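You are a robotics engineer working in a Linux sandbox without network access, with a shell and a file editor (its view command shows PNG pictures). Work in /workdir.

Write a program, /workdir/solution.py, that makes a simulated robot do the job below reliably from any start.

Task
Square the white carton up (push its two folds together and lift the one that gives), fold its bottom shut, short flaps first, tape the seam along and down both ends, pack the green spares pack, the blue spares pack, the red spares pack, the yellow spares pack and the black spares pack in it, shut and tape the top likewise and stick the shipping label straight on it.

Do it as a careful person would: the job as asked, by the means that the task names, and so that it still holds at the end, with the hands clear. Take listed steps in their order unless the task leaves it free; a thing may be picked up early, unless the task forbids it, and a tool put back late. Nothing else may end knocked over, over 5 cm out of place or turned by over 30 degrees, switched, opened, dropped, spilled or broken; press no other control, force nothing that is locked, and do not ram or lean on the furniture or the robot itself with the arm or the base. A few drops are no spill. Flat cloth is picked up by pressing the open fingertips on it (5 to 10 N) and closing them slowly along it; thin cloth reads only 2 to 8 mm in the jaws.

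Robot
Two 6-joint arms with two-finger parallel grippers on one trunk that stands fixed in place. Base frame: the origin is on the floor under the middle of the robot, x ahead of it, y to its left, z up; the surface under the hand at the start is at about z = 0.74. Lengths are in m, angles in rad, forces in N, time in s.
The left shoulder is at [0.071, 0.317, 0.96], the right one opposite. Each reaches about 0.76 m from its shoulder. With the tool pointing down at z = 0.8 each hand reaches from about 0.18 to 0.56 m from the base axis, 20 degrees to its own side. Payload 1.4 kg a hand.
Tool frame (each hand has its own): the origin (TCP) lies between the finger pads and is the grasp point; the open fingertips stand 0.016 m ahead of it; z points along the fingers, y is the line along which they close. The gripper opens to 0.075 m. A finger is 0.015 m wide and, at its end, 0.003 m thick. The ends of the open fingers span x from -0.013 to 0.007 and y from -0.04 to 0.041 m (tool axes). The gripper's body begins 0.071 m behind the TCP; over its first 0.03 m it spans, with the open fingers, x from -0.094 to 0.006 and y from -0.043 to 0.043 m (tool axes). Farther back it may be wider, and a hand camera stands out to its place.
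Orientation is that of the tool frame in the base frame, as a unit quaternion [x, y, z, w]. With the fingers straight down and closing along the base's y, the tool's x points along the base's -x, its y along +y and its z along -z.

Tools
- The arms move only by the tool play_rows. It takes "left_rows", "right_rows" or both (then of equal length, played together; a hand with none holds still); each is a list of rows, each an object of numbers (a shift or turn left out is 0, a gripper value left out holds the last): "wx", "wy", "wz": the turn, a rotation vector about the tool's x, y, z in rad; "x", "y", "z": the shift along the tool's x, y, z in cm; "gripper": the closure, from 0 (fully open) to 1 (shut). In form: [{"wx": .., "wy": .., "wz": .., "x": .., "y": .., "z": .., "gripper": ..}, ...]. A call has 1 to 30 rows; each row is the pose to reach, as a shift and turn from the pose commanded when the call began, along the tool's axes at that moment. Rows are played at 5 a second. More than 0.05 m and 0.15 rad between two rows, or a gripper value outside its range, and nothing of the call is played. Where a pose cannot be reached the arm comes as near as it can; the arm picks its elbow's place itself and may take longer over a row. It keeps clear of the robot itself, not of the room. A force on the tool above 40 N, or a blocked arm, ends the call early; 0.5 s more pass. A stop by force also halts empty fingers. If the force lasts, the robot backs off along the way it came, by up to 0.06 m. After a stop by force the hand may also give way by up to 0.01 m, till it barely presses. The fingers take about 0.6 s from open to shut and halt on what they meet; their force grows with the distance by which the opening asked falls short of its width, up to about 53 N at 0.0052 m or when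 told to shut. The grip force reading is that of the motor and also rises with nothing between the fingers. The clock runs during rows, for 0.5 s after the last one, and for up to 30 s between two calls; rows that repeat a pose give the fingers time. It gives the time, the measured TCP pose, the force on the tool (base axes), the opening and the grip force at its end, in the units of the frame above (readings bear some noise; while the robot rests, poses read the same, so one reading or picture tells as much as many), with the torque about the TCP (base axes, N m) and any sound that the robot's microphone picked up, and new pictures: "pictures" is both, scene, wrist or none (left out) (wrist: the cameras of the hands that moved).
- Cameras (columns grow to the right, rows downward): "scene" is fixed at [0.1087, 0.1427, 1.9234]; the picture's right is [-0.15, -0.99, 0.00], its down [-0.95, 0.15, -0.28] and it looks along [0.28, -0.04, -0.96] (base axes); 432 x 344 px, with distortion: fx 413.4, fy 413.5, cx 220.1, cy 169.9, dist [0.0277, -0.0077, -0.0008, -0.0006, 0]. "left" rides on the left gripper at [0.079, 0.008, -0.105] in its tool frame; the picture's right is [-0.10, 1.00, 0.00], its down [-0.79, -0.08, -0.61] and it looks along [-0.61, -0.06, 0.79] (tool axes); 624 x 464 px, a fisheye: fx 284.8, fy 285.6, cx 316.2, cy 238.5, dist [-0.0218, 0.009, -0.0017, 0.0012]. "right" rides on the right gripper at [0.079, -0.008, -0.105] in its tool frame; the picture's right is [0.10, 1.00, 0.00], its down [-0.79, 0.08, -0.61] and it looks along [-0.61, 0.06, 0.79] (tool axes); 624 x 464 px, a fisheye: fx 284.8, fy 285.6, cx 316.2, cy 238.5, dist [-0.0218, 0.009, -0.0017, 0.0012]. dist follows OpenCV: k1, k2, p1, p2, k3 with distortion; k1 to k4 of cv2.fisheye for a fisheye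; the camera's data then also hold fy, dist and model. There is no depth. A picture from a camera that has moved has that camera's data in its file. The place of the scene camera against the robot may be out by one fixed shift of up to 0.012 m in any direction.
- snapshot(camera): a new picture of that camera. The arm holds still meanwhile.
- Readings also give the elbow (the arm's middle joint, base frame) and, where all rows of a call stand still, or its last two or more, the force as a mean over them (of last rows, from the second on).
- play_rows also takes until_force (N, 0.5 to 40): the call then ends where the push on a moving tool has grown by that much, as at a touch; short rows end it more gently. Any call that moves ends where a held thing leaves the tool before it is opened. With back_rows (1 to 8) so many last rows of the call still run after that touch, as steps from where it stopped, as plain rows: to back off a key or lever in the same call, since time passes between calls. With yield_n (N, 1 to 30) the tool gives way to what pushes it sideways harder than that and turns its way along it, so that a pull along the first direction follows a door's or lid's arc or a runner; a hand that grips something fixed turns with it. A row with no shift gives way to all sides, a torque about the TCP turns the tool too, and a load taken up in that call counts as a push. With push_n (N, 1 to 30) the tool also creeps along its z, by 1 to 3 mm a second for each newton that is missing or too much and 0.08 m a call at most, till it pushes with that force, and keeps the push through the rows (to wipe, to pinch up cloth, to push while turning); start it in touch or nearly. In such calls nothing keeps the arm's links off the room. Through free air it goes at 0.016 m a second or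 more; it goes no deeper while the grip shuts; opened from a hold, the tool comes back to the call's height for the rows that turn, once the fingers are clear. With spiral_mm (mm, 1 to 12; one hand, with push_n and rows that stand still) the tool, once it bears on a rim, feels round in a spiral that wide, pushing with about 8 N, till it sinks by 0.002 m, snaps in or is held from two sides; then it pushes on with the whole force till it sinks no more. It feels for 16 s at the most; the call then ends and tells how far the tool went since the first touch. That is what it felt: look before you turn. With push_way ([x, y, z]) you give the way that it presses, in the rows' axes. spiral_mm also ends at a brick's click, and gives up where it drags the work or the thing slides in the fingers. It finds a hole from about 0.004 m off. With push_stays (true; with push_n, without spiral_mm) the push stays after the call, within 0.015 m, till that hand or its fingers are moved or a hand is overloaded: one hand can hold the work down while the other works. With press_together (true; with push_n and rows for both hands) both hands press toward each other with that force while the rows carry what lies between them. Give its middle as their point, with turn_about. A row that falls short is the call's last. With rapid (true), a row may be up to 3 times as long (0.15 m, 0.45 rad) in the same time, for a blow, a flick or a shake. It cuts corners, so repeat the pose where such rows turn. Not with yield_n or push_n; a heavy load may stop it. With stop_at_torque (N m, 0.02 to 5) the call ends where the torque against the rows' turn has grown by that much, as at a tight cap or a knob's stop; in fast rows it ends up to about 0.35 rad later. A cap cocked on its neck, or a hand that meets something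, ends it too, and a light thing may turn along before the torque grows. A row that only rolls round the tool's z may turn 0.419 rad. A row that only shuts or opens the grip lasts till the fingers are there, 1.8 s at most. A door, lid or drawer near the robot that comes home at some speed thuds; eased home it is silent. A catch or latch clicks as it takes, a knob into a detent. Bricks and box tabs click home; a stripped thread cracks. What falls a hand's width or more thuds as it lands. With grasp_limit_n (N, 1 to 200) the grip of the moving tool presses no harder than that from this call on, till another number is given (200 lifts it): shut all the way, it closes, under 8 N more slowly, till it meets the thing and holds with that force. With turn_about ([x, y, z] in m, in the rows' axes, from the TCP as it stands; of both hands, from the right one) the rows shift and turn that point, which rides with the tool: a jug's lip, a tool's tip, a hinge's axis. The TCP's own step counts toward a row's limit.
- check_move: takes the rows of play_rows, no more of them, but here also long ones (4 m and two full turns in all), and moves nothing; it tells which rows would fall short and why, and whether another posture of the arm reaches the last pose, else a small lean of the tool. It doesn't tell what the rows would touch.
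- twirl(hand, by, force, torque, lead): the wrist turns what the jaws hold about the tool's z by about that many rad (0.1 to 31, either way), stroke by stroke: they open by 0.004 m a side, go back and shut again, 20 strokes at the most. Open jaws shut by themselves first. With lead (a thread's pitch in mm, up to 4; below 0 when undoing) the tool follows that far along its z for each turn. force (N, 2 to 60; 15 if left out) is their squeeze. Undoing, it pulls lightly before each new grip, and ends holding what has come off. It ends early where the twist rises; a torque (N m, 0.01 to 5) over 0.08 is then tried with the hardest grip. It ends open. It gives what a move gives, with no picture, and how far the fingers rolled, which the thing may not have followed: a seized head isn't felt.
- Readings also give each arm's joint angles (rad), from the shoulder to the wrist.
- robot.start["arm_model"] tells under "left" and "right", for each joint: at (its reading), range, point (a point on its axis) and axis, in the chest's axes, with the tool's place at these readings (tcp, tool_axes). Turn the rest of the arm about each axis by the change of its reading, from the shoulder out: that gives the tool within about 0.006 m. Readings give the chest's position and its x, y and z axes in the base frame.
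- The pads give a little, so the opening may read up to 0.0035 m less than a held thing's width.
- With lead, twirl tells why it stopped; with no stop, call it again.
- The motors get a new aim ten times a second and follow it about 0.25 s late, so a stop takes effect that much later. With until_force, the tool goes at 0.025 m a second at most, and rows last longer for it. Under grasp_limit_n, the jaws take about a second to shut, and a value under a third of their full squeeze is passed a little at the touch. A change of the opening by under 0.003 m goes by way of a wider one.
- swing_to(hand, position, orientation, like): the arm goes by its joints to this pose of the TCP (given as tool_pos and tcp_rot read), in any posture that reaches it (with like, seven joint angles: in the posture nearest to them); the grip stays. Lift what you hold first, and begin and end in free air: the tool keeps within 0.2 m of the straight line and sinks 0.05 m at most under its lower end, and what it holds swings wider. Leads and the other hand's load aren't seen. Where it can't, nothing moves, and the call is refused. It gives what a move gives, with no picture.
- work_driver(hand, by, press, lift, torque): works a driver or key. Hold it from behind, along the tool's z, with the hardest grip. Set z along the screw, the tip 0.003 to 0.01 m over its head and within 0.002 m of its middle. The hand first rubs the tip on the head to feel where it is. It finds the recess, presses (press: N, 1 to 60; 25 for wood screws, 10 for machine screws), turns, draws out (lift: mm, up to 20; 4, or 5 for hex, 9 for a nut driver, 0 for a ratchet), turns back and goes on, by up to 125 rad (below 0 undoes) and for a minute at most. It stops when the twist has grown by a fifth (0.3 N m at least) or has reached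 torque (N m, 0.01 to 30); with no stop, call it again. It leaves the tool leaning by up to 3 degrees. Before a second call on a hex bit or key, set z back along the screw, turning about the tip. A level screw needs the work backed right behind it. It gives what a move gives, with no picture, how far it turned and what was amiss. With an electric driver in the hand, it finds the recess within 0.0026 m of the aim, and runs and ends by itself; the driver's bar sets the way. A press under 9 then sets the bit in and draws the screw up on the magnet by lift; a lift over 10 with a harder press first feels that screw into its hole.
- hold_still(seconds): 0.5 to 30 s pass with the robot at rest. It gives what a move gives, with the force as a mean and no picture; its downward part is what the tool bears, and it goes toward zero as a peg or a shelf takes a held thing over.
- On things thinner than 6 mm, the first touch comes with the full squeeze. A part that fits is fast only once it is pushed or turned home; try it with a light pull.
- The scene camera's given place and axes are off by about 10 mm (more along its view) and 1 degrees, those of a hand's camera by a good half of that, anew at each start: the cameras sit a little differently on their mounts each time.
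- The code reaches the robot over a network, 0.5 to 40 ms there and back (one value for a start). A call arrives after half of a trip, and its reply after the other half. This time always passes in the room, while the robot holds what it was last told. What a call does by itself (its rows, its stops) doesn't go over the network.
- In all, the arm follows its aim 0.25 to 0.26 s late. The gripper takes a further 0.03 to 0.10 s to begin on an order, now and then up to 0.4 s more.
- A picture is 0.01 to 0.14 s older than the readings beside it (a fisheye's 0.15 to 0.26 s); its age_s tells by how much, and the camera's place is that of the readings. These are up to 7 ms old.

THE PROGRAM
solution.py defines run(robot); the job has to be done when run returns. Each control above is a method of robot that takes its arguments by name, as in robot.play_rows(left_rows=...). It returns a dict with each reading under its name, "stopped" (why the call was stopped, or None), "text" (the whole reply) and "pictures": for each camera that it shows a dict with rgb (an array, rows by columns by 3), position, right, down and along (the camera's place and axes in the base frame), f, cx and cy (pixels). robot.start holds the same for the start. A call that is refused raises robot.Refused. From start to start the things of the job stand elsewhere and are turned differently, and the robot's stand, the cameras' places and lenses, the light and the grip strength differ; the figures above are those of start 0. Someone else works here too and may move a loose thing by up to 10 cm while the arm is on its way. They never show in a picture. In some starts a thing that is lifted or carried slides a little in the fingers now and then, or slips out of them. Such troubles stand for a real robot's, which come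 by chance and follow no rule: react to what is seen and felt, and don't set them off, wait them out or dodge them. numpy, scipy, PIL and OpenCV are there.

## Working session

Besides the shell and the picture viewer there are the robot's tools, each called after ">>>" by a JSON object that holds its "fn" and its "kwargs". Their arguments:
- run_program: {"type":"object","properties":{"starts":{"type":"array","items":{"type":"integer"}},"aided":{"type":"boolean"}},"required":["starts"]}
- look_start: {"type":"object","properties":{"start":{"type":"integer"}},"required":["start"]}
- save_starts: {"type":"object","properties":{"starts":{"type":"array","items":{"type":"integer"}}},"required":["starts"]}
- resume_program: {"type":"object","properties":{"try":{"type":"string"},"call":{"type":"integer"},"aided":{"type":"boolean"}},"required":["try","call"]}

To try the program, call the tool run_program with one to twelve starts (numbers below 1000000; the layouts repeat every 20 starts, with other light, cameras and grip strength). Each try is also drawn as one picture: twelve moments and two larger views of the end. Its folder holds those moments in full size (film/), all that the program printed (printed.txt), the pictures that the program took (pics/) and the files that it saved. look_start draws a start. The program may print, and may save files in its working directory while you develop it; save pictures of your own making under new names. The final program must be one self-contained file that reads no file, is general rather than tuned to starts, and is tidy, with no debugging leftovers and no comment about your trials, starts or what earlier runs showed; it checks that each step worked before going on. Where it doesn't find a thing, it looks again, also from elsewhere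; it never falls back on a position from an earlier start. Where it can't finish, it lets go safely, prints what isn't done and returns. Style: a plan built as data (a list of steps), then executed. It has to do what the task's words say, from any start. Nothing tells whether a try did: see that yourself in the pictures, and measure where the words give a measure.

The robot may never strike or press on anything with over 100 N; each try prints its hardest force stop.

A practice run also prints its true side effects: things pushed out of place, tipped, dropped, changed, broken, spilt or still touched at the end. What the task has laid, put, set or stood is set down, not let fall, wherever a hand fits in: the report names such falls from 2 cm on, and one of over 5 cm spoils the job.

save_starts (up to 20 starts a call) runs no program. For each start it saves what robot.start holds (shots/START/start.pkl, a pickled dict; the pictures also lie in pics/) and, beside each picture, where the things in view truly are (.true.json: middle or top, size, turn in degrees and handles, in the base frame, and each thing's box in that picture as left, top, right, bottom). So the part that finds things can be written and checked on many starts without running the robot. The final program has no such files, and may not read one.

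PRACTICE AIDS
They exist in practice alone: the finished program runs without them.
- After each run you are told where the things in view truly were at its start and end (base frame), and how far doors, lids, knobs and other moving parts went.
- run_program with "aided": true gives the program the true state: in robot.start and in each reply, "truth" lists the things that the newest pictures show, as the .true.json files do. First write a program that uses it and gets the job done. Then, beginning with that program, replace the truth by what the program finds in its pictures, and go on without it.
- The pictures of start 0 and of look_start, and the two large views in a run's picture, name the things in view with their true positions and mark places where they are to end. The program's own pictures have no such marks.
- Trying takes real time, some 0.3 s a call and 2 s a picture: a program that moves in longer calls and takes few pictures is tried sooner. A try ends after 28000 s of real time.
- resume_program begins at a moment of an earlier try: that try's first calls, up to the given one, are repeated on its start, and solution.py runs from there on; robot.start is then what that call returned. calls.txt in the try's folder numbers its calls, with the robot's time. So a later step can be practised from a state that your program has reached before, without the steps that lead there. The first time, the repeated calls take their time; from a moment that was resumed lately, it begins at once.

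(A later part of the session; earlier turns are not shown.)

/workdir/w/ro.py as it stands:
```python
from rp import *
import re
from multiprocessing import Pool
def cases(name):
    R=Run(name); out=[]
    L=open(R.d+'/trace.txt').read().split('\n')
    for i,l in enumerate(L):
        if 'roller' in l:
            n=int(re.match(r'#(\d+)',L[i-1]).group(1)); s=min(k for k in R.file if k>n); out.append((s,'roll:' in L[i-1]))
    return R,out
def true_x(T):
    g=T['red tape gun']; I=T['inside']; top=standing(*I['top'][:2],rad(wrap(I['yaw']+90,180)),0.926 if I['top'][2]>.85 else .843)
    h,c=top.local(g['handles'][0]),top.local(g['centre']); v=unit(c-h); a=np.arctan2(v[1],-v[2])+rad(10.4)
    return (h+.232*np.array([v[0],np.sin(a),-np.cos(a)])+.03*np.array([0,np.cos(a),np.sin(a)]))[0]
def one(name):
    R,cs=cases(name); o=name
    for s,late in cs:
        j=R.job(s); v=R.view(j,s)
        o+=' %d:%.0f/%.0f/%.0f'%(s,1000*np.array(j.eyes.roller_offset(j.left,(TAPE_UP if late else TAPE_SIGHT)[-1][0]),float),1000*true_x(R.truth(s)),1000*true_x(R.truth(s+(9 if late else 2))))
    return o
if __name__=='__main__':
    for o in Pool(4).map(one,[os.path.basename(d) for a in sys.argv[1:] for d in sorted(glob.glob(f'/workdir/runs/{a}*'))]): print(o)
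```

```bash
cd /workdir; cat src/l_carton.py
```

```text
from k_table import *

CLAMP, SPRUNG, TAPED = 8, SPRING * 90, 0.85
TAPE_TRIALS = 0, 0.006, -0.006


def stands_at(job, station, within):
    return job.carton.off(job.layout.stations[station]) < within


def find_tube(job):
    """Find the carton at whatever slant its end walls have; gives that slant."""
    frame = job.carton.frame
    job.eyes.find_carton(others=[Carton(frame)] + [Carton(frame, "tube", slant) for slant in range(10, 106, 5)])
    return job.carton.slant


def back_up(job, style, right_goal):
    """Set the left fingertips beside their fold, just over the table as they feel it; gives that height."""
    left, frame, slant = job.left, job.carton.frame, job.carton.slant
    job.eyes.confirm_carton(*job.arms)
    job.move({left: [backing(frame, slant, 0.008, 0.003, style, push=-UP * force) for force in (0, 4, 8)], job.right: right_goal}, speed=0.05, rest=1)
    level = left.where(left.goal.point)[2] - TABLE + 0.0025
    if level > 0.009:
        raise Trouble("the left fingertips have not got down beside the fold")
    job.move({left: backing(frame, slant, 0.008, level, style)})
    return level


def squeeze(job, pose, frame, level, styles, way):
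    """Push the two folds toward each other, through a list of slants and forces."""
    pushes = [(slant, unit([0, 0.12, 0.004] - lifted_fold(slant)) * force) for slant, force in way]
    job.move({job.left: [backing(frame, slant, 0, level + 0.007 * ramp(slant, 40, 65), styles[0], push=-Y * push[1]) for slant, push in pushes],
              job.right: [pose(frame, slant, 0, 0, styles[1], push=push) for slant, push in pushes]}, speed=0.04)


def draw_out(job, end):
    """Slide the flat carton to another place beneath the fingertips of both hands."""
    drag, ways = 2.5 * unit(end.frame.p - job.carton.frame.p), {}
    for arm, along in zip(job.arms, (0.09, -0.25)):
        spots = [carton.frame([0.035, along, 0.008]) for carton in (job.carton, end)]
        keys = lambda style: [dabbing(arm, spot, style, *key, grip=1) for spot in spots for key in ((0.04, 0), (0.003, 0), (0, 6))]
        over, down, start, away, up, stop = keys(*job.planner.choose(arm, "slide the flat carton", zip(DAB_STYLES), keys, touch=["carton"], width=0))
        ways[arm] = [over, down, start, start.but(push=start.push + drag), stop.but(push=stop.push + drag), stop, up, away]
    job.go({arm: way.pop(0) for arm, way in ways.items()})
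    job.eyes.confirm_carton(*job.arms)
    job.move(ways, speed=0.05)
    job.things["carton"] = end


def pry_open(job):
    """Push the folds of the flat carton together till the right one gives, and lift it."""
    left, right = job.arms
    first = find_tube(job)
    if first >= 15:
        return
    if not stands_at(job, "pry", 0.04):
        draw_out(job, job.layout.stations["pry"].but())
        first = find_tube(job)
    frame = job.carton.frame
    styles = [job.layout.style(knack, Carton(frame)) for knack in (BACK, PRY)]
    job.go({left: backing(frame, first, 0.008, 0.05, styles[0], grip=1), right: prying(frame, 2, 0.015, 0.05, styles[1], grip=1)})
    level = back_up(job, styles[0], prying(frame, 2, 0.015, 0, styles[1]))
    for way in ([(2, 2), (2, 6)], [(5, 14), (5, 27)], [(8, 27), (15, 18), (25, 12), (40, 8), (60, 6)]):
        squeeze(job, prying, frame, level, styles, way)
    gave = job.reached(0.022, right)
    if gave:
        squeeze(job, prying, frame, level, styles, [(75, 5)])
        job.rig.wait(CREASE_TIME / 2)
    squeeze(job, prying, frame, level, styles, [(55, 4), (40, 4), (25, 2), (10, 0)])
    job.move({left: backing(frame, 10, 0.015, 0.03, styles[0]), right: prying(frame, 10, 0.025, 0.01, styles[1])}, speed=0.05)
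    if not gave:
        raise Trouble("the fold does not give")
    job.things["carton"] = Carton(frame, "tube", 25)


def square_up(job):
    """Open the carton and bend it past square, so that it springs back to square."""
    left, right = job.arms
    pry_open(job)
    first = find_tube(job) - 3
    if first < 10:
        raise Trouble("the carton has fallen flat again")
    frame = job.carton.frame
    styles = [job.layout.style(knack, Carton(frame)) for knack in (BACK, LIFT_FOLD)]
    job.go({left: backing(frame, first, 0.008, 0.05, styles[0], grip=1), right: bending(frame, first, 0.03, 0.03, styles[1], grip=0.4)})
    level = back_up(job, styles[0], bending(frame, first, 0, 0, styles[1]))
    job.rig.grip(0.72, right)
    squeeze(job, bending, frame, level, styles, [(slant, 5) for slant in np.linspace(first, max(first, 65), 4)])
    frame = job.layout.stations["square"].frame
    job.things["carton"] = Carton(frame, "tube", 100)
    squeeze(job, bending, frame, level, [(0, 0)] * 2, [(80, 4), (95, 4)])
    job.move({right: bending(frame, 100, push=[0, 2, -8])}, speed=0.04)
    job.check_reached("the lifted fold is not between the right fingers", 0.009, right)
    job.move({left: backing(frame, 95, 0.04, 0.04)})
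    job.rest(left)
    job.move({right: [bending(frame, slant, push=[0, 2, -8]) for slant in (115, job.overbend)]}, speed=0.06)
    job.rig.wait(CREASE_TIME + 1)
    way = [bending(frame, slant, 0.015, 0.02) for slant in np.linspace(job.overbend + 5, 65, 7)]
    job.move({right: way + [bending(frame, 65, 0.06, 0.04)]}, speed=0.04)
    lack = 90 - find_tube(job)
    job.overbend = min(job.overbend + lack, 142)
    if not -12 < lack < 7:
        raise Trouble("the carton does not stay square")


def clamp(job, slopes):
    middle = job.carton.middle
    job.go({arm: clamping(arm, middle, slope, 0.03, grip=0.2) for arm, slope in slopes.items()})
    job.eyes.confirm_carton(*job.arms)
    job.move({arm: [clamping(arm, middle, slope, 0, force) for force in (0, CLAMP)] for arm, slope in slopes.items()}, speed=0.04)


def unclamp(job, carton, slopes):
    job.things["carton"] = carton
    job.move({arm: [clamping(arm, carton.middle, slope, *key) for key in ((0, CLAMP), (0.03, 0))] for arm, slope in slopes.items()}, speed=0.04)


def locate(job, *others):
    """Find the carton as it should be or as one of the others; till its bottom is taped it may be out of square."""
    carton = job.carton
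    if carton.stance == "on flaps" and len(carton.raised()) == 4:
        others += tuple(carton.but(slant=90 + skew, frame=carton.frame.then(R=rz(-rad(skew)))) for skew in (5, -5, 10, -10, 16, -16))
    return job.eyes.find_carton(others=others)


def tip_over(job, stance, station):
    """Lift the carton between both hands and give it a quarter turn forward."""
    start, end = job.carton, Carton(job.layout.stations[station].frame, stance)
    if job.retrying:
        locate(job, end)
        start = job.carton
    if start.stance == stance:
        return
    corners = start.middle.local(start.frame(start.solids[0]))
    clamp(job, dict.fromkeys(job.arms, TURN_FROM))
    way = []
    for share in np.linspace(0, 1, 7):
        height = 0.012 - (corners @ ry(share * np.pi / 2)[2]).min()
        way.append((start.frame.toward(end.frame, share).then(UP * height), TURN_FROM + share * (TURN_TO - TURN_FROM)))
    job.move({arm: [clamping(arm, middle, slope, 0, CLAMP) for middle, slope in way] for arm in job.arms}, speed=0.1, spin=0.45)
    unclamp(job, end, dict.fromkeys(job.arms, TURN_TO))
    locate(job, start.but(frame=end.frame))
    if job.carton.stance != stance:
        raise Trouble("the carton has not turned over")


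def slide(job, station, turn=0):
    """Slide the carton to another place between both hands."""
    if job.retrying:
        locate(job)
    start, end = job.carton, job.carton.but(frame=job.layout.stations[station].frame.then(R=rz(rad(turn))))

    def room(arm, slope):
        return min(job.planner.rate(arm, [clamping(arm, carton.middle, slope, *key) for key in ((0.03, 0), (0, 2 * CLAMP))],
                                    job.planner.gauge(arm, ["carton"], {**job.things, "carton": carton}, (), width=0.06)) for carton in (start, end))

    slopes = {arm: max(SLIDING_SLOPES, key=lambda slope: min(room(arm, slope), 0.008)) for arm in job.arms}
    clamp(job, slopes)
    drag = 1.5 * unit(end.frame.p - start.frame.p)
    job.move({arm: [clamping(arm, carton.middle, slope).but(push=drag - carton.frame.R[:, 1] * arm.side * 2 * CLAMP) for carton in (start, end)]
              for arm, slope in slopes.items()}, speed=0.05, rest=2)
    unclamp(job, end, slopes)
    locate(job)
    if not stands_at(job, station, 0.025):
        raise Trouble("the carton has not got to its place")


def shift(job, station):
    """Carry the open carton by its short flaps to another place, which also sets it square."""
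    if job.retrying:
        locate(job)
    start = job.carton
    end = start.but(frame=job.layout.stations[station].frame, slant=90)
    job.go({arm: hoisting(arm, start, 0.055, grip=0.35) for arm in job.arms})
    job.eyes.confirm_carton(*job.arms)
    job.move({arm: hoisting(arm, start) for arm in job.arms}, speed=0.08)
    job.rig.grip(1, *job.arms)
    if min(arm.width for arm in job.arms) < 0.001:
        raise Trouble("a short flap is not between the fingers")
    job.things["carton"] = end
    job.move({arm: [hoisting(arm, carton, 0.01, push=UP) for carton in (start, end)] + [hoisting(arm, end)] for arm in job.arms}, speed=0.06)
    job.rig.grip(0.6, *job.arms)
    job.move({arm: hoisting(arm, end, 0.055) for arm in job.arms}, speed=0.1)
    locate(job)
    if abs(job.carton.slant - 90) > 6 or not stands_at(job, station, 0.02):
        raise Trouble("the carton does not stand square at its place")


def fetch_back(job, station):
    """On a second try, look for the carton anew and bring it back if it has strayed."""
    if job.retrying:
        locate(job)
        if not stands_at(job, station, 0.02):
            (shift if len(job.carton.raised()) == 4 else slide)(job, station)


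def fold_short_flaps(job, station, bend):
    """Bend both short flaps in past level, so that they spring back to about level."""
    fetch_back(job, station)
    top = job.carton.top
    job.go({arm: folding(arm, top, 0, 0.035, grip=1) for arm in job.arms})
    job.eyes.confirm_carton(*job.arms)
    job.move({arm: [folding(arm, top, 0, 0.015)] + [folding(arm, top, angle, 0, 2) for angle in (*range(15, 121, 15), bend)] for arm in job.arms}, speed=0.04)
    job.carton.flaps.update(left=SPRING * bend, right=SPRING * bend)
    gave = job.reached(0.02, *job.arms)
    job.rig.wait(CREASE_TIME if gave else 0.5)
    job.move({arm: [folding(arm, top, angle) for angle in range(115, 39, -15)] + [folding(arm, top, 35, 0.035)] for arm in job.arms}, speed=0.04)
    if not gave:
        raise Trouble("the short flaps do not give")
    locate(job)


def fold_long_flap(job, flap):
    """Bend a long flap in with the left hand and crease it with the right, which first holds the short flaps down."""
    left, right = job.arms
    carton, top = job.carton, job.carton.top
    style, rests_at = job.layout.style(PINCH[flap]), carton.flaps[flap]
    pinch = lambda *where, **more: pinching(left, top, flap, style, *where, **more)
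    if flap == "far":
        job.go({right: sinking(right, top, 0.11, -0.01, grip=0.67), left: pinch(rests_at, 0.07, grip=0.3)})
        job.eyes.confirm_carton(*job.arms)
        job.move({right: [sinking(right, top, 0.05, -0.01), sinking(right, top, 0.04), sinking(right, top, force=2)]}, speed=0.06)
    else:
        job.go({left: pinch(rests_at, 0.07, grip=0.3)})
    job.move({left: [pinch(rests_at), pinch(max(rests_at, PINCH_FROM))]}, speed=0.08)
    job.rig.grip(1, left)
    if left.width < 0.001:
        carton.flaps[flap] = 25 - min(rests_at, 25)
        raise Trouble(f"the {flap} flap is not in the left hand")
    job.move({left: [pinch(angle) for angle in np.linspace(rests_at, 52, 4)[1:]]}, speed=0.05)
    carton.flaps[flap] = 25
    if flap == "far":
        job.move({right: sinking(right, top, 0.085)}, speed=0.08)
        job.move({right: creasing(right, top, flap, 80, 0.05, grip=1), left: pinch(58, push=-2 * UP)}, by_joints=True, speed=0.1)
    elif right.goal.push.any():
        job.move({right: creasing(right, top, "far", 90, 0.065)}, speed=0.08)
    else:
        job.go({right: creasing(right, top, "far", 90, 0.065, grip=1)})
    job.move({right: creasing(right, top, flap, 80, 0.045), left: pinch(81, push=-2 * UP)}, speed=0.08)
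    job.move({right: [creasing(right, top, flap, 80, 0.005), creasing(right, top, flap, 80, 0, 6)]}, speed=0.06)
    job.move({left: pinch(80, 0, 0.003, grip=0.85)}, rest=2)
    job.move({left: pinch(80, 0.05, 0.003)}, speed=0.08)
    job.move({right: creasing(right, top, flap, 90, 0, 12)}, speed=0.05)
    job.check_down(f"the {flap} flap does not lie flat", 0.01, right)
    carton.flaps[flap] = SPRUNG


def hold_seam(job):
    """Press both creased long flaps shut with the left hand."""
    left, right = job.arms
    top = job.carton.top
    job.go({left: straddling(left, top, 0.065, grip=0)})
    job.move({left: [straddling(left, top, up, force) for up, force in ((0.035, 0), (0.02, 7), (0, 12))]}, speed=0.04)
    job.move({left: straddling(left, top, 0, 22), right: right.goal.but(UP * 0.04, push=np.zeros(3))}, speed=0.05)
    job.check_down("the long flaps do not stay shut", 0.005, left)
    job.carton.flaps = dict.fromkeys(FLAP_WAYS, 90)


def fold_long_flaps(job, station):
    """Fold and crease the long flaps, and leave the left hand holding them shut."""
    fetch_back(job, station)
    for flap in PINCH:
        if job.carton.flaps[flap] < SPRUNG:
            fold_long_flap(job, flap)
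    hold_seam(job)


def stand_by(job, style, gun_goals):
    """Take the left hand out of the tape gun's way."""
    swept = np.vstack([job.planner.posed(job.right, goal) for goal in gun_goals])
    waiting = lambda *spot: [dabbing(job.left, np.array(spot), style, grip=1)]
    spot = job.planner.choose(job.left, "wait", product((0.4, 0.33, 0.26), (0.35, 0.45, 0.55), (1.0, 0.94)), waiting, partner=swept)
    job.go({job.left: waiting(*spot)[0]})


def roll(job, way, **pace):
    """Run the gun along a way, while the left hand bears against its push."""
    goals, brace = taping(job.carton, way, job.tape_aside), job.left.goal
    job.move({job.right: goals, job.left: [brace.but(push=brace.push * UP - 0.6 * goal.push * [1, 1, 0]) for goal in goals]}, **pace)


def aim_gun(job, way, trial):
    """At the end of a way, see how far the roller is off the seam, and allow for that from here on."""
    name, gun, _ = job.held[job.right]
    job.check_grip(job.right, name, gun.width)
    offset = job.eyes.roller_offset(job.left, way[-1][0])
    if way is TAPE_SIGHT and (offset is None or abs(offset) > 0.035):
        job.right.burden = np.r_[job.right.burden, taping_grasp(job.carton.stance, -0.1).inverse().balls(gun.balls())]
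        raise Trouble("the tape gun has turned in the fingers")
    job.tape_aside += trial - (offset or 0)
    job.hold(job.right, name, gun, taping_grasp(job.carton.stance, job.tape_aside))


def in_gun_reach(job, margin):
    return min(map(job.right.margin, taping(job.carton, TAPE_START + TAPE_UP + TAPE_DOWN + TAPE_CUT))) > margin


def is_taped(job):
    """Look, if need be also from farther round its ends, whether the carton's seam is taped."""
    share = job.eyes.taped(locate(job))
    if share <= TAPED:
        with suppress(Trouble):
            share = job.eyes.taped(job.eyes.look(job.arms, job.carton.top.p, 0.3, 45, 50, HALF_LENGTH))
    return share > TAPED


def tape_seam(job, station):
    """Run the tape gun up the right end, along the seam and down the left end, while the left hand holds the carton."""
    left, right = job.arms
    if job.retrying:
        job.carton.flaps.update(far=SPRUNG, near=SPRUNG)
        locate(job)
        ready = bring_gun(job, job.gun_place, 0.15)
        if not (stands_at(job, station, 0.025) and in_gun_reach(job, 0.04)):
            slide(job, station, 4)
        if not (ready or bring_gun(job, job.gun_place)):
            ready_gun(job)
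        if is_taped(job):
            job.carton.flaps.update(far=90, near=90)
            return
        hold_seam(job)
    job.eyes.find_carton([right])
    carton, top = job.carton, job.carton.top
    if not in_gun_reach(job, -0.04):
        raise Trouble("the carton has crept out of the tape gun's reach")
    job.take(right, "gun", taping_grasp(carton.stance))
    along, *style = job.layout.style(ANCHOR)
    over, *anchor = anchoring(left, carton, along, *style)
    job.tape_aside, trial = 0, TAPE_TRIALS[job.tape_runs.count(station) % len(TAPE_TRIALS)]
    job.go({right: taping(carton, TAPE_SIGHT)[0]}, speed=0.16)
    job.move({right: taping(carton, TAPE_SIGHT)[1]}, speed=0.08, rest=2)
    aim_gun(job, TAPE_SIGHT, trial)
    job.move({right: taping(carton, TAPE_START, job.tape_aside)}, speed=0.08, rest=1)
    roll(job, TAPE_STICK, speed=0.04, rest=3)
    roll(job, TAPE_UP, speed=0.03)
    if not job.reached(0.03, right):
        roll(job, TAPE_UP[3:4], speed=0.08)
        raise Trouble("the tape gun does not roll along the seam")
    aim_gun(job, TAPE_UP, trial)
    job.move({left: [straddling(left, top, 0.03), straddling(left, top, 0.04, out=0.14)]}, speed=0.08)
    stand_by(job, style, taping(carton, [(0.08, 0.014, lean, 0, 0) for lean in np.linspace(30, -70, 7)]))
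    job.move({right: taping(carton, TAPE_ON, job.tape_aside)}, speed=0.05)
    job.go({left: over})
    job.move({left: anchor}, speed=0.04)
    roll(job, TAPE_DOWN + TAPE_EASE, speed=0.02)
    job.move({left: over}, speed=0.04)
    stand_by(job, style, taping(carton, TAPE_EASE + TAPE_CUT))
    job.move({right: taping(carton, TAPE_CUT, job.tape_aside)}, speed=0.05)
    job.tape_runs.append(station)
    job.put(right)
    if not is_taped(job):
        raise Trouble("the tape does not cover the seam and both ends")
```

```bash
cd /workdir; cat src/g_eyes.py; cd w; python ro.py 111
```

```text
from d_see import *
from f_plan import *

USUAL_ERRORS = np.r_[0.006, 0.01, 0.012, 0.06, 0.025, 0.04, [0.02] * 3, [0.006] * 3, [0.01] * 3]
TIP_CORNERS = np.array([[0.0058, side * 0.039, 0.0155] for side in (-1, 1)])
WIDE, CLOSE = (40, 28, 18, 10, 6, 4), (12, 7, 4)
MISFIT = 0.025


class Eyes:
    """Looks with the hands' cameras and keeps the places of the things up to date."""

    def __init__(self, planner):
        self.planner, self.rig, self.things = planner, planner.rig, planner.things
        self.table_colours, self.doubted = {}, None

    def view(self, arm):
        """A new picture by this hand, once it has come to rest, with the robot masked out."""
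        self.rig.settle()
        picture = self.rig.robot.snapshot(camera=arm.hand)["pictures"][arm.hand]
        if arm not in self.table_colours:
            self.table_colours[arm] = table_colour(Camera(picture, *arm.camera(arm.q)))
        view = View(arm, picture, self.table_colours[arm])
        own, other = (self.planner.outline(each, each.q) for each in (arm, self.rig.other(arm)))
        view.hide_balls(np.r_[own[UPPER_ARM], other])
        view.hide(corners_of(TRUNK[0]))
        fingers = np.split(own[FINGERS], 2)
        for part in (*fingers, np.r_[fingers[0][-3:], fingers[1][-3:], own[FINGERS.stop:][:6]]):
            view.hide((part[:, None, :3] + (part[:, None, 3:] + 0.002) * block(2)).reshape(-1, 3))
        return view

    def look(self, arms, target, distance=0.32, slope=55, swing=0, spread=0.0, grip=None):
        """Views of a point, or of one beside it for each hand, from about this far, this steeply and this much from the hand's own side."""
        changes = sorted(product((0, 1, 2, -1), (0, 1, -1, 2), (0, 1, -1, 2, -2), (0, 2, -2)), key=np.linalg.norm)
        options = [(distance + 0.04 * d, slope + 10 * s, swing + 20 * w, 20 * r) for d, s, w, r in changes]
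        goals, partner = {}, () if len(arms) == 2 else None
        for arm in arms:
            aim = lambda *option: [self.planner.viewpoint(arm, target + Y * arm.side * spread, *option)]
            goals[arm] = aim(*self.planner.choose(arm, "look", options, aim, partner=partner))[0].but(grip=grip)
            partner = self.planner.posed(arm, goals[arm])
        self.planner.go(goals)
        return [self.view(arm) for arm in arms]

    def fingertips(self, views):
        """The pixels of a hand's open fingertips: the ends of what stays dark in all of its views."""
        light = np.max([view.log[..., 1] for view in views], axis=0)
        tips = []
        for u, v in views[0].pixels(Frame(*views[0].arm.pose(views[0].q))(TIP_CORNERS)).astype(int) - 35:
            rows, columns = np.nonzero(cv2.resize(light[v:v + 70, u:u + 70], None, fx=4, fy=4, interpolation=cv2.INTER_CUBIC) < -0.45)
            if not len(rows):
                raise Trouble("a fingertip does not show in its hand's pictures")
            tips.append([u + (columns[rows < rows.min() + 6].mean() - 1.5) / 4, v + (rows.min() - 1.5) / 4])
        return np.array(tips)

    def calibrate(self, views, things, reaches):
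        """Find how each arm's readings and camera are off, from varied views of the same things."""
        own = {arm: [view for view in views if view.arm is arm] for arm in self.rig.arms}
        tips = {arm: self.fingertips(own[arm]) for arm in own}
        middles = {arm: arm_base(arm.hand) + [0.3, 0, -0.15] for arm in own}

        def place_cameras(errors):
            doubts = []
            for arm, arm_errors in zip(own, np.split(errors, 2)):
                arm.errors = arm_errors
                for view in own[arm]:
                    view.p, view.R = arm.camera(view.q)
                doubts += [arm.errors / USUAL_ERRORS, (view.pixels(Frame(*arm.pose(view.q))(TIP_CORNERS)) - tips[arm]).ravel() / 0.6,
                           (arm.pose(joints_for(arm.hand, middles[arm], DOWN)[0])[0] - middles[arm]) / 0.002]
            return np.concatenate(doubts)

        matches = fit(views, things, reaches, np.concatenate([arm.errors for arm in own]), place_cameras)
        for arm in own:
            arm.goal = Goal(*arm.pose(arm.aim))
        return matches

    def spot(self, thing, views, low, high, yaws=None):
        """Place a thing where the views show it within an area; gives how well they do, or 0."""
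        match, frame = search(views, thing.pattern, low, high, rad(thing.yaws if yaws is None else yaws))
        seen = thing.moved(frame)
        edges = match >= 0.48 and (fit(views, [seen], CLOSE)[0] if thing.outlines else 8)
        if edges < 8:
            return 0
        thing.frame = seen.frame
        return match * edges

    def find(self, arm, name):
        """Look for a thing, whichever way up, round its last place, from one side after another; gives the views that show it."""
        thing, last, views = self.things[name], self.things[name].frame, []
        for distance, slope, swing, within in ((0.28, 65, 0, 0.13), (0.38, 60, 40, 0.25), (0.4, 55, -30, 0.4)):
            views += self.look([arm], last(thing.centre), distance, slope, swing, grip=0)
            scores = {guise: self.spot(guise, views, last.p[:2] - within, last.p[:2] + within) for guise in overturned(name) or [thing]}
            if max(scores.values()) > 9:
                vars(thing).update(vars(max(scores, key=scores.get)))
                return views
        raise Trouble(f"the {name} is not to be seen")

    def find_inside(self, arm, colour, levels):
        """A pack as it lies in the open carton, on one of these levels, placed in the carton's axes; None if it is not there."""
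        carton = self.things["carton"].frame
        for swing in (0, 60):
            view, = views = self.look([arm], carton.p, 0.38, 80, swing, grip=0)
            light, floor = view.log.max(2), carton(grid(np.linspace(-0.07, 0.07), np.linspace(-0.11, 0.11), FLOOR))
            view.maps["black"] = np.uint8(255 * ramp(light - np.quantile(view.sample(floor, light), 0.35), -0.45, -0.75))
            found = []
            for pack, level in product(overturned(colour), levels):
                pattern = [*pack.pattern[:2], ("not " + colour, pack.size[2], patch(*pack.size[:2] / 2 + 0.012, rim=0.006))]
                found.append((*search(views, [(look, height + level, points) for look, height, points in pattern],
                                      carton.p[:2] - [0.07, 0.11], carton.p[:2] + [0.07, 0.11], rad(range(0, 180, 10))), pack, level))
            match, frame, pack, level = max(found, key=lambda each: each[0])
            if match > 0.5:
                pack.frame = Frame(carton.local(frame.p) + UP * level, carton.R.T @ frame.R)
                return pack

    def confirm(self, arm, name):
        """See from where the hand is that a thing is still there, and exactly where."""
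        thing = self.things[name]
        if not self.spot(thing, [self.view(arm)], thing.frame.p[:2] - 0.015, thing.frame.p[:2] + 0.015, np.degrees(thing.frame.yaw) + np.arange(-12, 13, 4)):
            self.find(arm, name)
            raise Trouble(f"the {name} was not where it had been")

    def misfit(self, views, carton, slack=0.0):
        """How much of the views contradicts a supposed carton: table seen in it, and card seen beside it."""
        filled = [corners_of(box, 0.012 + slack) for name, thing in {**self.things, "carton": carton}.items() if name != "table" for box in thing.boxes()]
        table_top = self.things["table"].frame(block([*2 * (HALF_TABLE - 0.06), 0]))
        body = carton.frame(carton.solids[0] - slack * np.sign(carton.solids[0] - carton.centre) * [1, 1, 0])
        wrong, area = 0, 2000
        for view in views:
            inside = view.within(body) & view.clear
            if carton.raised():
                inside &= ~view.cover(np.vstack(carton.raised()))
            beside = view.cover(table_top) & view.cover(carton.frame(resting((0.5, 0.7, 0.3)))) & ~view.cover(*filled) & view.clear
            tableness = view.maps["table"].astype(int) - view.maps["wall"]
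            amiss = inside & (tableness > 100) | beside & (tableness < -150)
            wrong += np.sum(cv2.erode(amiss, np.ones((5, 5))))
            area += np.sum(inside)
        return wrong / area

    def match_carton(self, views, carton, shift):
        """How many points of a carton's outline match the views once it is fitted to them from beside its place, and that fit."""
        carton = carton.but(frame=carton.frame.then([*shift, 0]))
        matches = fit(views, [carton], WIDE)[0]
        return matches * (self.misfit(views, carton) < MISFIT), carton

    def find_carton(self, arms=None, others=()):
        """Look at the carton from one side after another, till it is found as supposed or as one of the others; gives the views."""
        supposed = self.things["carton"]
        for distance, slope, swing in ((0.42, 55, 20), (0.46, 60, 45), (0.46, 65, -10)):
            views = self.look(arms or self.rig.arms, supposed.frame(supposed.centre * [1, 1, 0]), distance, slope, swing, 0.05)
            for shift in sorted(product((0, -0.08, 0.08), repeat=2), key=np.linalg.norm):
                matches, carton = max((self.match_carton(views, carton, shift) for carton in (supposed, *others)),
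                                      key=lambda match: match[0] * (1.3 if match[1].stance == supposed.stance else 1))
                if matches >= 20 * len(views):
                    self.things["carton"] = carton
                    return views
        raise Trouble(f"the carton is not to be seen as it should be ({supposed.stance})")

    def confirm_carton(self, *arms):
        """See from where the hands are that the carton is still there, unless a better look has since settled that doubt."""
        carton = self.things["carton"]
        settled = self.doubted not in (None, carton) and carton.off(self.doubted) < 0.008
        if not settled and self.misfit([self.view(arm) for arm in arms], carton, 0.006) > MISFIT:
            self.doubted = carton
            raise Trouble("the carton was not where it had been")

    def roller_offset(self, arm, along):
        """How far the tape on the gun's roller is to the side of the seam, seen by a hand that looks along the seam; None if it does not show."""
        view, top, across = self.view(arm), self.things["carton"].top, np.arange(-0.07, 0.07, 0.0005)
        ahead = grid(across, np.linspace(0.03, 0.08, 16), SKIN)
        lines = [top(ahead @ rz(slant) + Y * max(along, -0.065)) for slant in np.linspace(-0.08, 0.08, 9)]
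        light = np.transpose([view.sample(points, view.log[..., 1].copy()).mean(1) for points in lines])
        dark = cv2.morphologyEx(light, cv2.MORPH_BLACKHAT, np.ones((17, 1))).max(1) * (np.abs(across) < 0.02)
        seam = across[np.argmax(dark)] if dark.max() > 0.06 else 0
        levels = view.sample(top(grid(across, np.arange(-0.003, 0.04, 0.001), along + 0.012)[..., [0, 2, 1]]), view.map("tape")).T > 100
        spans = [across[level][[0, -1]] - seam for level in levels if level.sum() > 50][:12]
        if len(spans) < 5:
            return None
        low, high = np.median(spans, axis=0)
        hidden = TAPE_WIDTH - (high - low)
        return (low + high + np.sign(low + high) * hidden * (hidden > 0.006)) / 2

    def taped(self, views):
        """The least share of the seam, and of a stretch down either end, that the views show covered with tape."""
        top, shares = self.things["carton"].top, []
        stretches = [(UP, grid([-0.006, 0.006], np.linspace(-0.115, 0.115, 47), SKIN))]
        stretches += [(way, grid([-0.006, 0.006], -np.linspace(0.008, 0.04, 9), way[1] * (HALF_LENGTH + SKIN))[..., [0, 2, 1]]) for way in (Y, -Y)]
        for normal, points in stretches:
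            facing = [view for view in views if (top.local(view.p) - points[0, 0]) @ normal > 0.03]
            seen = [np.array([view.shows("tape", top(points + Y * slack)) for view in facing]) for slack in (-0.006, 0, 0.006)]
            shares.append(max(np.sum(each > 0.4) / max(np.isfinite(each).sum(), 1) for each in seen))
        return min(shares)

    def label_offered(self, arm):
        """Look whether the label lies on its feeder."""
        label = self.things["feeder"].frame.then(UP * FEEDER_TOP)
        return np.nanmean(self.look([arm], label.p, 0.3, 60)[0].shows("pale", label(patch(0.035, 0.03, 0.015)[None]))) > 0.5

    def label_slant(self, views):
        """The angle, in degrees, between the carton's edges and the lines of print on its top."""
        points = grid(np.arange(-0.08, 0.08, 0.001), np.arange(-0.11, 0.11, 0.001), SKIN)
        angles, sharpness, area = np.arange(-45, 45.0), 0, 0
        for view in views:
            light, clear = (view.sample(self.things["carton"].top(points), image) for image in (view.log[..., 0].copy(), view.clear))
            ink = points[(cv2.morphologyEx(light, cv2.MORPH_BLACKHAT, np.ones((11, 11))) > 0.18) & (clear > 0)]
            lines = [np.histogram(ink @ rz(rad(angle))[:, 1], np.arange(-0.1505, 0.15, 0.002))[0] for angle in angles]
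            sharpness, area = sharpness + np.sum(np.diff(lines) ** 2, axis=1), max(area, len(ink))
        if area < 400:
            raise Trouble("the label does not show on the carton")
        return angles[np.argmax(sharpness)]
111_start103 229:-7/-5/-4 235:2/-1/-2 449:-7/-3/3 455:-1/0/3
111_start109 234:-6/-3/1 240:2/-1/-6 463:-6/-5/8 469:1/-1/-2
111_start112 290:-5/-1/1 296:3/0/4 508:-8/-3/4 514:4/6/-1
111_start114 294:-3/0/-3 300:4/2/-2 517:-5/-1/3 523:6/6/2
111_start115 240:nan/-5/-3 295:nan/-0/6 350:nan/-1/3 404:nan/0/0
111_start116 321:8/15/-1 327:2/-0/-4 376:-5/3/-1 382:2/-2/2 595:-8/-7/0 601:2/2/4
111_start117 252:-8/-6/1 258:2/0/0 496:-9/-6/5 502:4/4/-3
111_start118 225:-17/-13/-1 231:4/1/-3 455:-13/-10/6 461:6/5/-7
111_start119 224:nan/-3/-5 278:nan/1/1 332:nan/-2/-6 386:nan/-1/-1 425:nan/0/-6 479:nan/2/2
111_start122 266:-7/-3/-2 272:3/-1/-5 483:-11/-7/1 489:3/1/-0 551:-3/4/26 557:13/12/43
```

```bash
cd /workdir; cat src/h_poses.py | sed -n 1,200p; cat w/ro2.py; cat w/pics2.py; cat w/tw.py
```

```text
from f_plan import *

TAPING_HOLD, TAPING_TILTS, TAPING_AIMS = 0.045, {"on flaps": 10, "upright": 0}, {"on flaps": 0.003, "upright": -0.004}
FAR_TILTS = (0, 15, 30, 45)
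SPRING, CREASE_TIME = 0.61, 10
TURN_FROM, TURN_TO, SLIDING = np.array([(113, 53), (203, 53), (165, 14)])
SLIDING_SLOPES = [SLIDING, *product((165, 150, 135, 120), (25, 40, 53))]
PINCH_FROM = 10
BERTHS = {"green": (0.035, 0.035, 0, 12), "blue": (0.035, -0.06, 0, 12), "red": (-0.024, -0.053, 0, 0),
          "yellow": (-0.024, 0.023, 0, 0), "black": (-0.024, 0.008, PACKS["yellow"][2], 0)}
SPARE_BERTHS = [(x, y, 0, lean) for x, lean in ((0.035, 12), (-0.024, 0), (0.015, 6), (-0.005, 0)) for y in np.arange(-0.06, 0.061, 0.015)]
LABEL_SPOT, LABEL_PINCH, LABEL_BEND, LABEL_TILT = -0.042, -0.041, 0.017, 27

# The way of the fingertips that hold the label: along it and over it, from where they are when it lies flat.
LABEL_PEEL = [(-0.016, 0.009), (-0.046, 0.015), (-0.056, 0.05), (-0.04, 0.13)]
LABEL_LAY = [(0.021, 0.12), (0.021, 0.075), (0.016, 0.05), (0.006, 0.025), (0, 0.006)]
DANGLING_LABEL = np.array([[x, y, z] for x, z in ((0.03, -0.02), (0.055, -0.045), (0.07, -0.07)) for y in (-0.025, 0.025)])

# The roller's way: along the seam, height over the top, the gun's lean, push along the seam, push down.
TAPE_SIGHT = [(-0.16, 0.045, 15, 0, 0), (-0.158, 0.012, 15, 0, 0)]
TAPE_START = [(-0.17, 0.01, 10, 0, 0), (-0.17, -0.056, 10, 0, 0)]
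TAPE_STICK = [(-0.14, -0.056, 15, 0, 0), (-0.136, -0.056, 15, 7, 0)]
TAPE_UP = [(-0.136, -0.013, 15, 7, 0), (-0.138, -0.01, 15, 0, 0), (-0.142, 0.004, 15, 0, 0), (-0.134, 0.025, 15, 0, 0), (-0.108, 0.026, 15, 0, 0),
           (-0.108, 0.014, 15, 0, 7), (-0.06, 0.014, 15, 0, 7), (0, 0.014, 25, 0, 6.5), (0.03, 0.014, 32, 0, 6.5)]
TAPE_ON = [(0.06, 0.014, 0, 1, 7), (0.085, 0.014, -66, 1.5, 6)]
TAPE_DOWN = [(0.11, 0.014, -66, 2.5, 6), (0.114, 0.022, -67, 0, 0), (0.142, 0.018, -59, 0, 0), (0.146, -0.012, -54, 0, 0),
             (0.136, -0.012, -54, -8, 0), (0.136, -0.02, -54, -8, 2), (0.136, -0.058, -54, -8, 2)]
TAPE_EASE = [(0.143, -0.058, -54, 0, 0)]
TAPE_CUT = [(0.16, -0.058, -30, 0, 0), (0.24, -0.04, -16, 0, 0)]


def aimed(frame, spot, R, point=TIP, push=(0, 0, 0), grip=None):
    return Goal(frame(spot), frame.R @ R, point, frame.R @ push, grip)


def inward(arm, pitch, lean, camera):
    """Tool axes: the fingers pitched forward from straight up, then leaned toward the other arm, the camera inside (1) or outside (-1)."""
    way, across = ry(rad(pitch))[:, 2], -Y * arm.side
    c, s = np.cos(rad(lean)), np.sin(rad(lean))
    return axes(way * c + across * s, camera * (across * c - way * s))


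def outward(arm, spot, tilt, lean=0, roll=0):
    """Tool axes: the fingers down, tilted away from the shoulder, leaned sideways and rolled."""
    x, y, _ = spot - arm_base(arm.hand)
    return rz(np.arctan2(y, x)) @ ry(-rad(tilt)) @ rx(rad(lean)) @ DOWN @ rz(rad(roll))


def holding(frame, grasp, up=0.0, grip=None):
    """A grasp on a thing in a frame, drawn out upward in the plane between the fingers."""
    R = frame.R @ grasp.R
    return Goal(frame(grasp.p) + unit(UP - R[:, 1] * R[2, 1]) * up, R, grip=grip)


def pack_grasps(pack, tilts=(0, 8, -8, 15, -15, 22, -22)):
    """Grasps by a pack's top, the more central and upright ones first."""
    length, _, height = pack.size
    ways = sorted(product((0, 0.2, -0.2, 0.36, -0.36), tilts, (0, np.pi)), key=lambda way: abs(way[0]) + abs(way[1]) / 60)
    return [Frame([share * length, 0, height - 0.003], rz(turn) @ ry(rad(tilt)) @ DOWN) for share, tilt, turn in ways]


def gun_grasps(lie="side"):
    """Grasps from above by the tape gun's handle, or by its roll if that stands on edge."""
    spot = GUN_LIES[lie]([0.03, 0, ROLL[2]]) if "side" in lie else GUN_LIES[lie](ROLL) + UP * 0.035
    return [Frame(spot, ry(-rad(tilt)) @ rz(turn) @ DOWN) for tilts in ((0, 15, 30), (-15, -30)) for turn in (0, np.pi) for tilt in tilts]


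def stowing(carton, pack, berth, grasp):
    """From over the open flaps down to a pack's berth, where those by the far wall lean a little toward the robot."""
    x, y, z, lean = berth
    low = FLOOR + z + pack.width / 2 * np.sin(rad(lean))
    return [holding(carton.frame.then([x, y, height], ry(-rad(angle)) @ rz(-np.pi / 2)), grasp)
            for height, angle in ((0.22, 14), (0.13, lean), (0.07, lean), (low, lean))]


def beside_fold(side, lean, slew, tilt):
    """Tool axes: the fingers down, leaned toward the carton, slewed, and tilted away from the robot."""
    return rz(side * rad(slew)) @ rx(-side * rad(lean)) @ ry(-rad(tilt)) @ DOWN


def backing(frame, slant, out=0.0, up=0.0, style=(0, 0), **more):
    """The lower edge of the left fingertips against the fold that stays on the table."""
    return aimed(frame, [0, 0.124 + out, up], beside_fold(1, np.interp(slant, [40, 95], [35, 48]), *style), TIP + Y * 0.003, **more)


def lifted_fold(slant):
    return np.array([0, -0.12 - 0.17 * np.cos(rad(slant)), 0.004 + 0.17 * np.sin(rad(slant))])


def prying(frame, slant, out=0.0, up=0.0, style=(0, 0), **more):
    """The back of a right finger against the fold that gives; not leaned at first, so that it bears on the upper layer."""
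    lean = np.interp(slant, [8, 65], [0, 20])
    return aimed(frame, lifted_fold(slant) + [-0.005, -out, up], beside_fold(-1, lean, *style), [0.005, 0.0045, 0.009 - lean / 5000], **more)


def bending(frame, slant, out=0.0, up=0.0, style=(0, 0), **more):
    """The right fingers, a little apart, round the lifted fold."""
    return aimed(frame, lifted_fold(slant) + [0, -out, up], beside_fold(-1, min(45, 88 - slant / 2), *style), [0, -0.002, 0.008], **more)


def clamping(arm, middle, slope, out=0.0, force=0.0, grip=None):
    """Spread fingertips against the middle of an end wall; for lifting they lean far enough for their pads to bear."""
    return aimed(middle, Y * arm.side * (HALF_LENGTH + 0.005 + out), inward(arm, *slope, 1), push=-Y * arm.side * force, grip=grip)


def hoisting(arm, carton, up=0.0, **more):
    """The fingers either side of the hand's own short flap, which stands up."""
    return aimed(carton.top.then(Y * arm.side * HALF_LENGTH, carton.skew), UP * (0.064 + up), ry(rad(143)), (0, 0, 0), **more)


def on_flap(name, angle, radius, off=0.0):
    """A point on the outside of an upper flap that is bent in by an angle, and that side's normal, in the axes of the top."""
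    way, c, s = FLAP_WAYS[name], np.cos(rad(angle)), np.sin(rad(angle))
    normal = way * c + UP * s
    return way * [HALF_WIDTH, HALF_LENGTH, 0] + UP * SHORT_HINGE * abs(way[1]) + (UP * c - way * s) * radius + normal * off, normal


def folding(arm, top, angle, off=0.0, force=0.0, grip=None):
    """Shut fingertips on the hand's own short flap."""
    spot, normal = on_flap(arm.hand, angle, 0.06, 0.004 + off)
    R = inward(arm, np.interp(angle, [0, 70], [150, 175]), np.interp(angle, [0, 120], [52, 32]), -1)
    return aimed(top, spot, R, push=-normal * force, grip=grip)


def sinking(arm, top, up=0.0, across=-0.036, force=0.0, grip=None):
    """The slanting edges of the right fingers level across both short flaps, clear of the sweep of the far flap."""
    return aimed(top, [across, 0.055, SHORT_HINGE - 0.004 + up], inward(arm, 180, 42, 1), push=-UP * force, grip=grip)


def pinching(arm, top, flap, style, angle, out=0.0, off=0.0, **more):
    """The left fingers round the end of a long flap."""
    R = inward(arm, 180 - FLAP_WAYS[flap][0] * max(angle, PINCH_FROM), *style)
    return aimed(top, on_flap(flap, angle, 0.064, off)[0] + Y * (0.11 + out), R, (0, 0, 0), **more)


def creasing(arm, top, flap, angle, off=0.0, force=0.0, grip=None):
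    """The shut right fingertips on a long flap."""
    return aimed(top, on_flap(flap, angle, 0.064, SKIN + off)[0] - Y * 0.07, inward(arm, 165, 18, 1), push=-UP * force, grip=grip)


def straddling(arm, top, up=0.0, force=0.0, out=0.0, grip=None):
    """The open left fingers on both long flaps, either side of the seam."""
    return aimed(top, [0, 0.085 + out, SKIN + up], inward(arm, np.interp(up, [0.02, 0.07], [180, 168]), 22, -1), push=-UP * force, grip=grip)


def dabbing(arm, spot, style, up=0.0, force=0.0, grip=None):
    """Shut fingertips on a level face."""
    return Goal(spot + UP * up, outward(arm, spot, *style), TIP, -UP * force, grip)


def anchoring(arm, carton, along, *style):
    """The left fingertips over the near flap, and pressing on it, with the arm reaching across the right one."""
    return [dabbing(arm, carton.top([-0.065, along, SKIN]), style, *key) for key in ((0.03, 0), (0, 0), (0, 13))]


def taping_grasp(stance, aside=0.0):
    """The grasp on the tape gun; if that has to be aimed far off the seam, it has turned in the fingers."""
    turned = (aside - np.clip(aside, -0.01, 0.01)) / (ROLLER[0] - TAPING_HOLD)
    return Frame([TAPING_HOLD, 0, ROLL[2]], ry(rad(TAPING_TILTS[stance]) + turned) @ rz(np.pi) @ DOWN)


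def taping(carton, way, aside=0.0):
    """The gun along a way, aimed off the seam by as much as the arm and the carton give sideways there."""
    grasp = taping_grasp(carton.stance, aside)
    across = lambda y: aside + TAPING_AIMS[carton.stance] + np.interp(y, [-0.136, 0.03, 0.085, 0.136], [0.005, 0, -0.007, 0.007])
    return [aimed(carton.top, [across(y), y, z], axes(-X, rx(rad(lean)) @ -UP) @ grasp.R, grasp.local(ROLLER), [0, along, -down])
            for y, z, lean, along, down in way]


def label_place(top):
    return top.then([LABEL_SPOT, 0, SKIN], rz(np.pi / 2))


def label_pressing(arm, top, along, up=0.0, force=0.0):
    """The left fingertips, spread across the label on the carton."""
    return aimed(label_place(top), [along, 0, up], rz(-np.pi / 2) @ inward(arm, 180, 10, -1), push=-UP * force, grip=closure_for(0.045))


def offered_label(feeder):
    return feeder.frame.then(UP * FEEDER_TOP)


def label_holding(frame, way, tilt, slew, camera, gap=0.0):
    """The right fingertips, this far apart, with the lower one under the near end of a label that lies in this frame."""
    R = ry(rad(tilt)) @ rz(rad(slew)) @ axes(X, -Y * camera)
    return [aimed(frame, [LABEL_PINCH + along, 0, up], R, TIP + Y * camera * gap / 2, grip=closure_for(gap)) for along, up in way]


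def label_pinching(frame, tilt, *hold):
    """In under the label's free end, up with it till it slopes like the fingers, and shut on it."""
    depth = 0.006 + 0.016 * np.tan(rad(tilt))
    gaps = np.linspace((depth + 0.012) / np.cos(rad(tilt)), 0, 6)
    lifted = LABEL_BEND * (1 - np.cos(rad(tilt))) / 2, LABEL_BEND * np.sin(rad(tilt))
    return (label_holding(frame, [(-0.036, -depth), (0, -depth), (0, 0)], tilt, *hold, gaps[0])
            + [label_holding(frame, [lifted], tilt, *hold, gap)[0] for gap in gaps])
from rp import *
ims=[]
for name,n in (('110_start113',238),('110_start112',288)):
    R=Run(name); j=R.job(n); v=R.view(j,n); ims+=[bgr(v)[232:,156:468],v.map('tape')[232:,156:468]]
out(ims,2,2)
import sys,glob,cv2,numpy as np,os
d=sorted(glob.glob(f'/workdir/runs/{sys.argv[1]}*'))[-1]
sn=[int(l.split()[0]) for l in open(d+'/calls.txt') if 'snapshot' in l]; fs=sorted(glob.glob(d+'/pics/*.png'),key=lambda f:int(os.path.basename(f).split('_')[0]))[-len(sn):]; F=dict(zip(sn,fs))
sc=float(([a[1:] for a in sys.argv[2:] if a[0]=='s'] or [.66])[0])
ims=[cv2.resize(cv2.imread(F[int(a)]),None,fx=sc,fy=sc,interpolation=cv2.INTER_AREA) for a in sys.argv[2:] if a[0]!='s']; c=min(len(ims),int(2/sc))
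while len(ims)%c: ims.append(ims[0]*0)
cv2.imwrite('a.png',np.vstack([np.hstack(ims[i:i+c]) for i in range(0,len(ims),c)]))
"""trace with truth of walls: tw.py run from to [names]"""
import sys,pickle,glob,re
d=sorted(glob.glob(f'/workdir/runs/{sys.argv[1]}*'))[-1]
L=pickle.load(open(d+'/log.pkl','rb')); tr={}
for l in open(d+'/trace.txt'):
    m=re.match(r'#(\d+) t=(.*)',l)
    if m: tr[int(m[1])]=re.sub(r'\[ +','[',re.sub(' +',' ',m[2]))[:150]
only=sys.argv[4] if len(sys.argv)>4 else ''
last={}
for n,nm,kw,r in L:
    if int(sys.argv[2])<=n<=int(sys.argv[3]):
        T={t['name'].replace('white carton ',''):t for t in r.get('truth',[])}
        now={''.join(w[0] for w in k.split()):'%.0f'%abs(t['now']) for k,t in sorted(T.items()) if 'now' in t and only in k}
        if 'inside' in T: now['in']='%s %.0f'%(T['inside']['top'],T['inside']['yaw']+90)
        if 'shipping label' in T and only=='lab': t=T['shipping label']; now['lab']='%s %.0f t%.0f'%(t['centre'],t['yaw'],t.get('tilt',0))
        ch={k:v for k,v in now.items() if last.get(k)!=v}; last.update(now)
        if n in tr or ch: print(n,tr.get(n,nm),'|',*[f'{k}={v}' for k,v in ch.items()])
```

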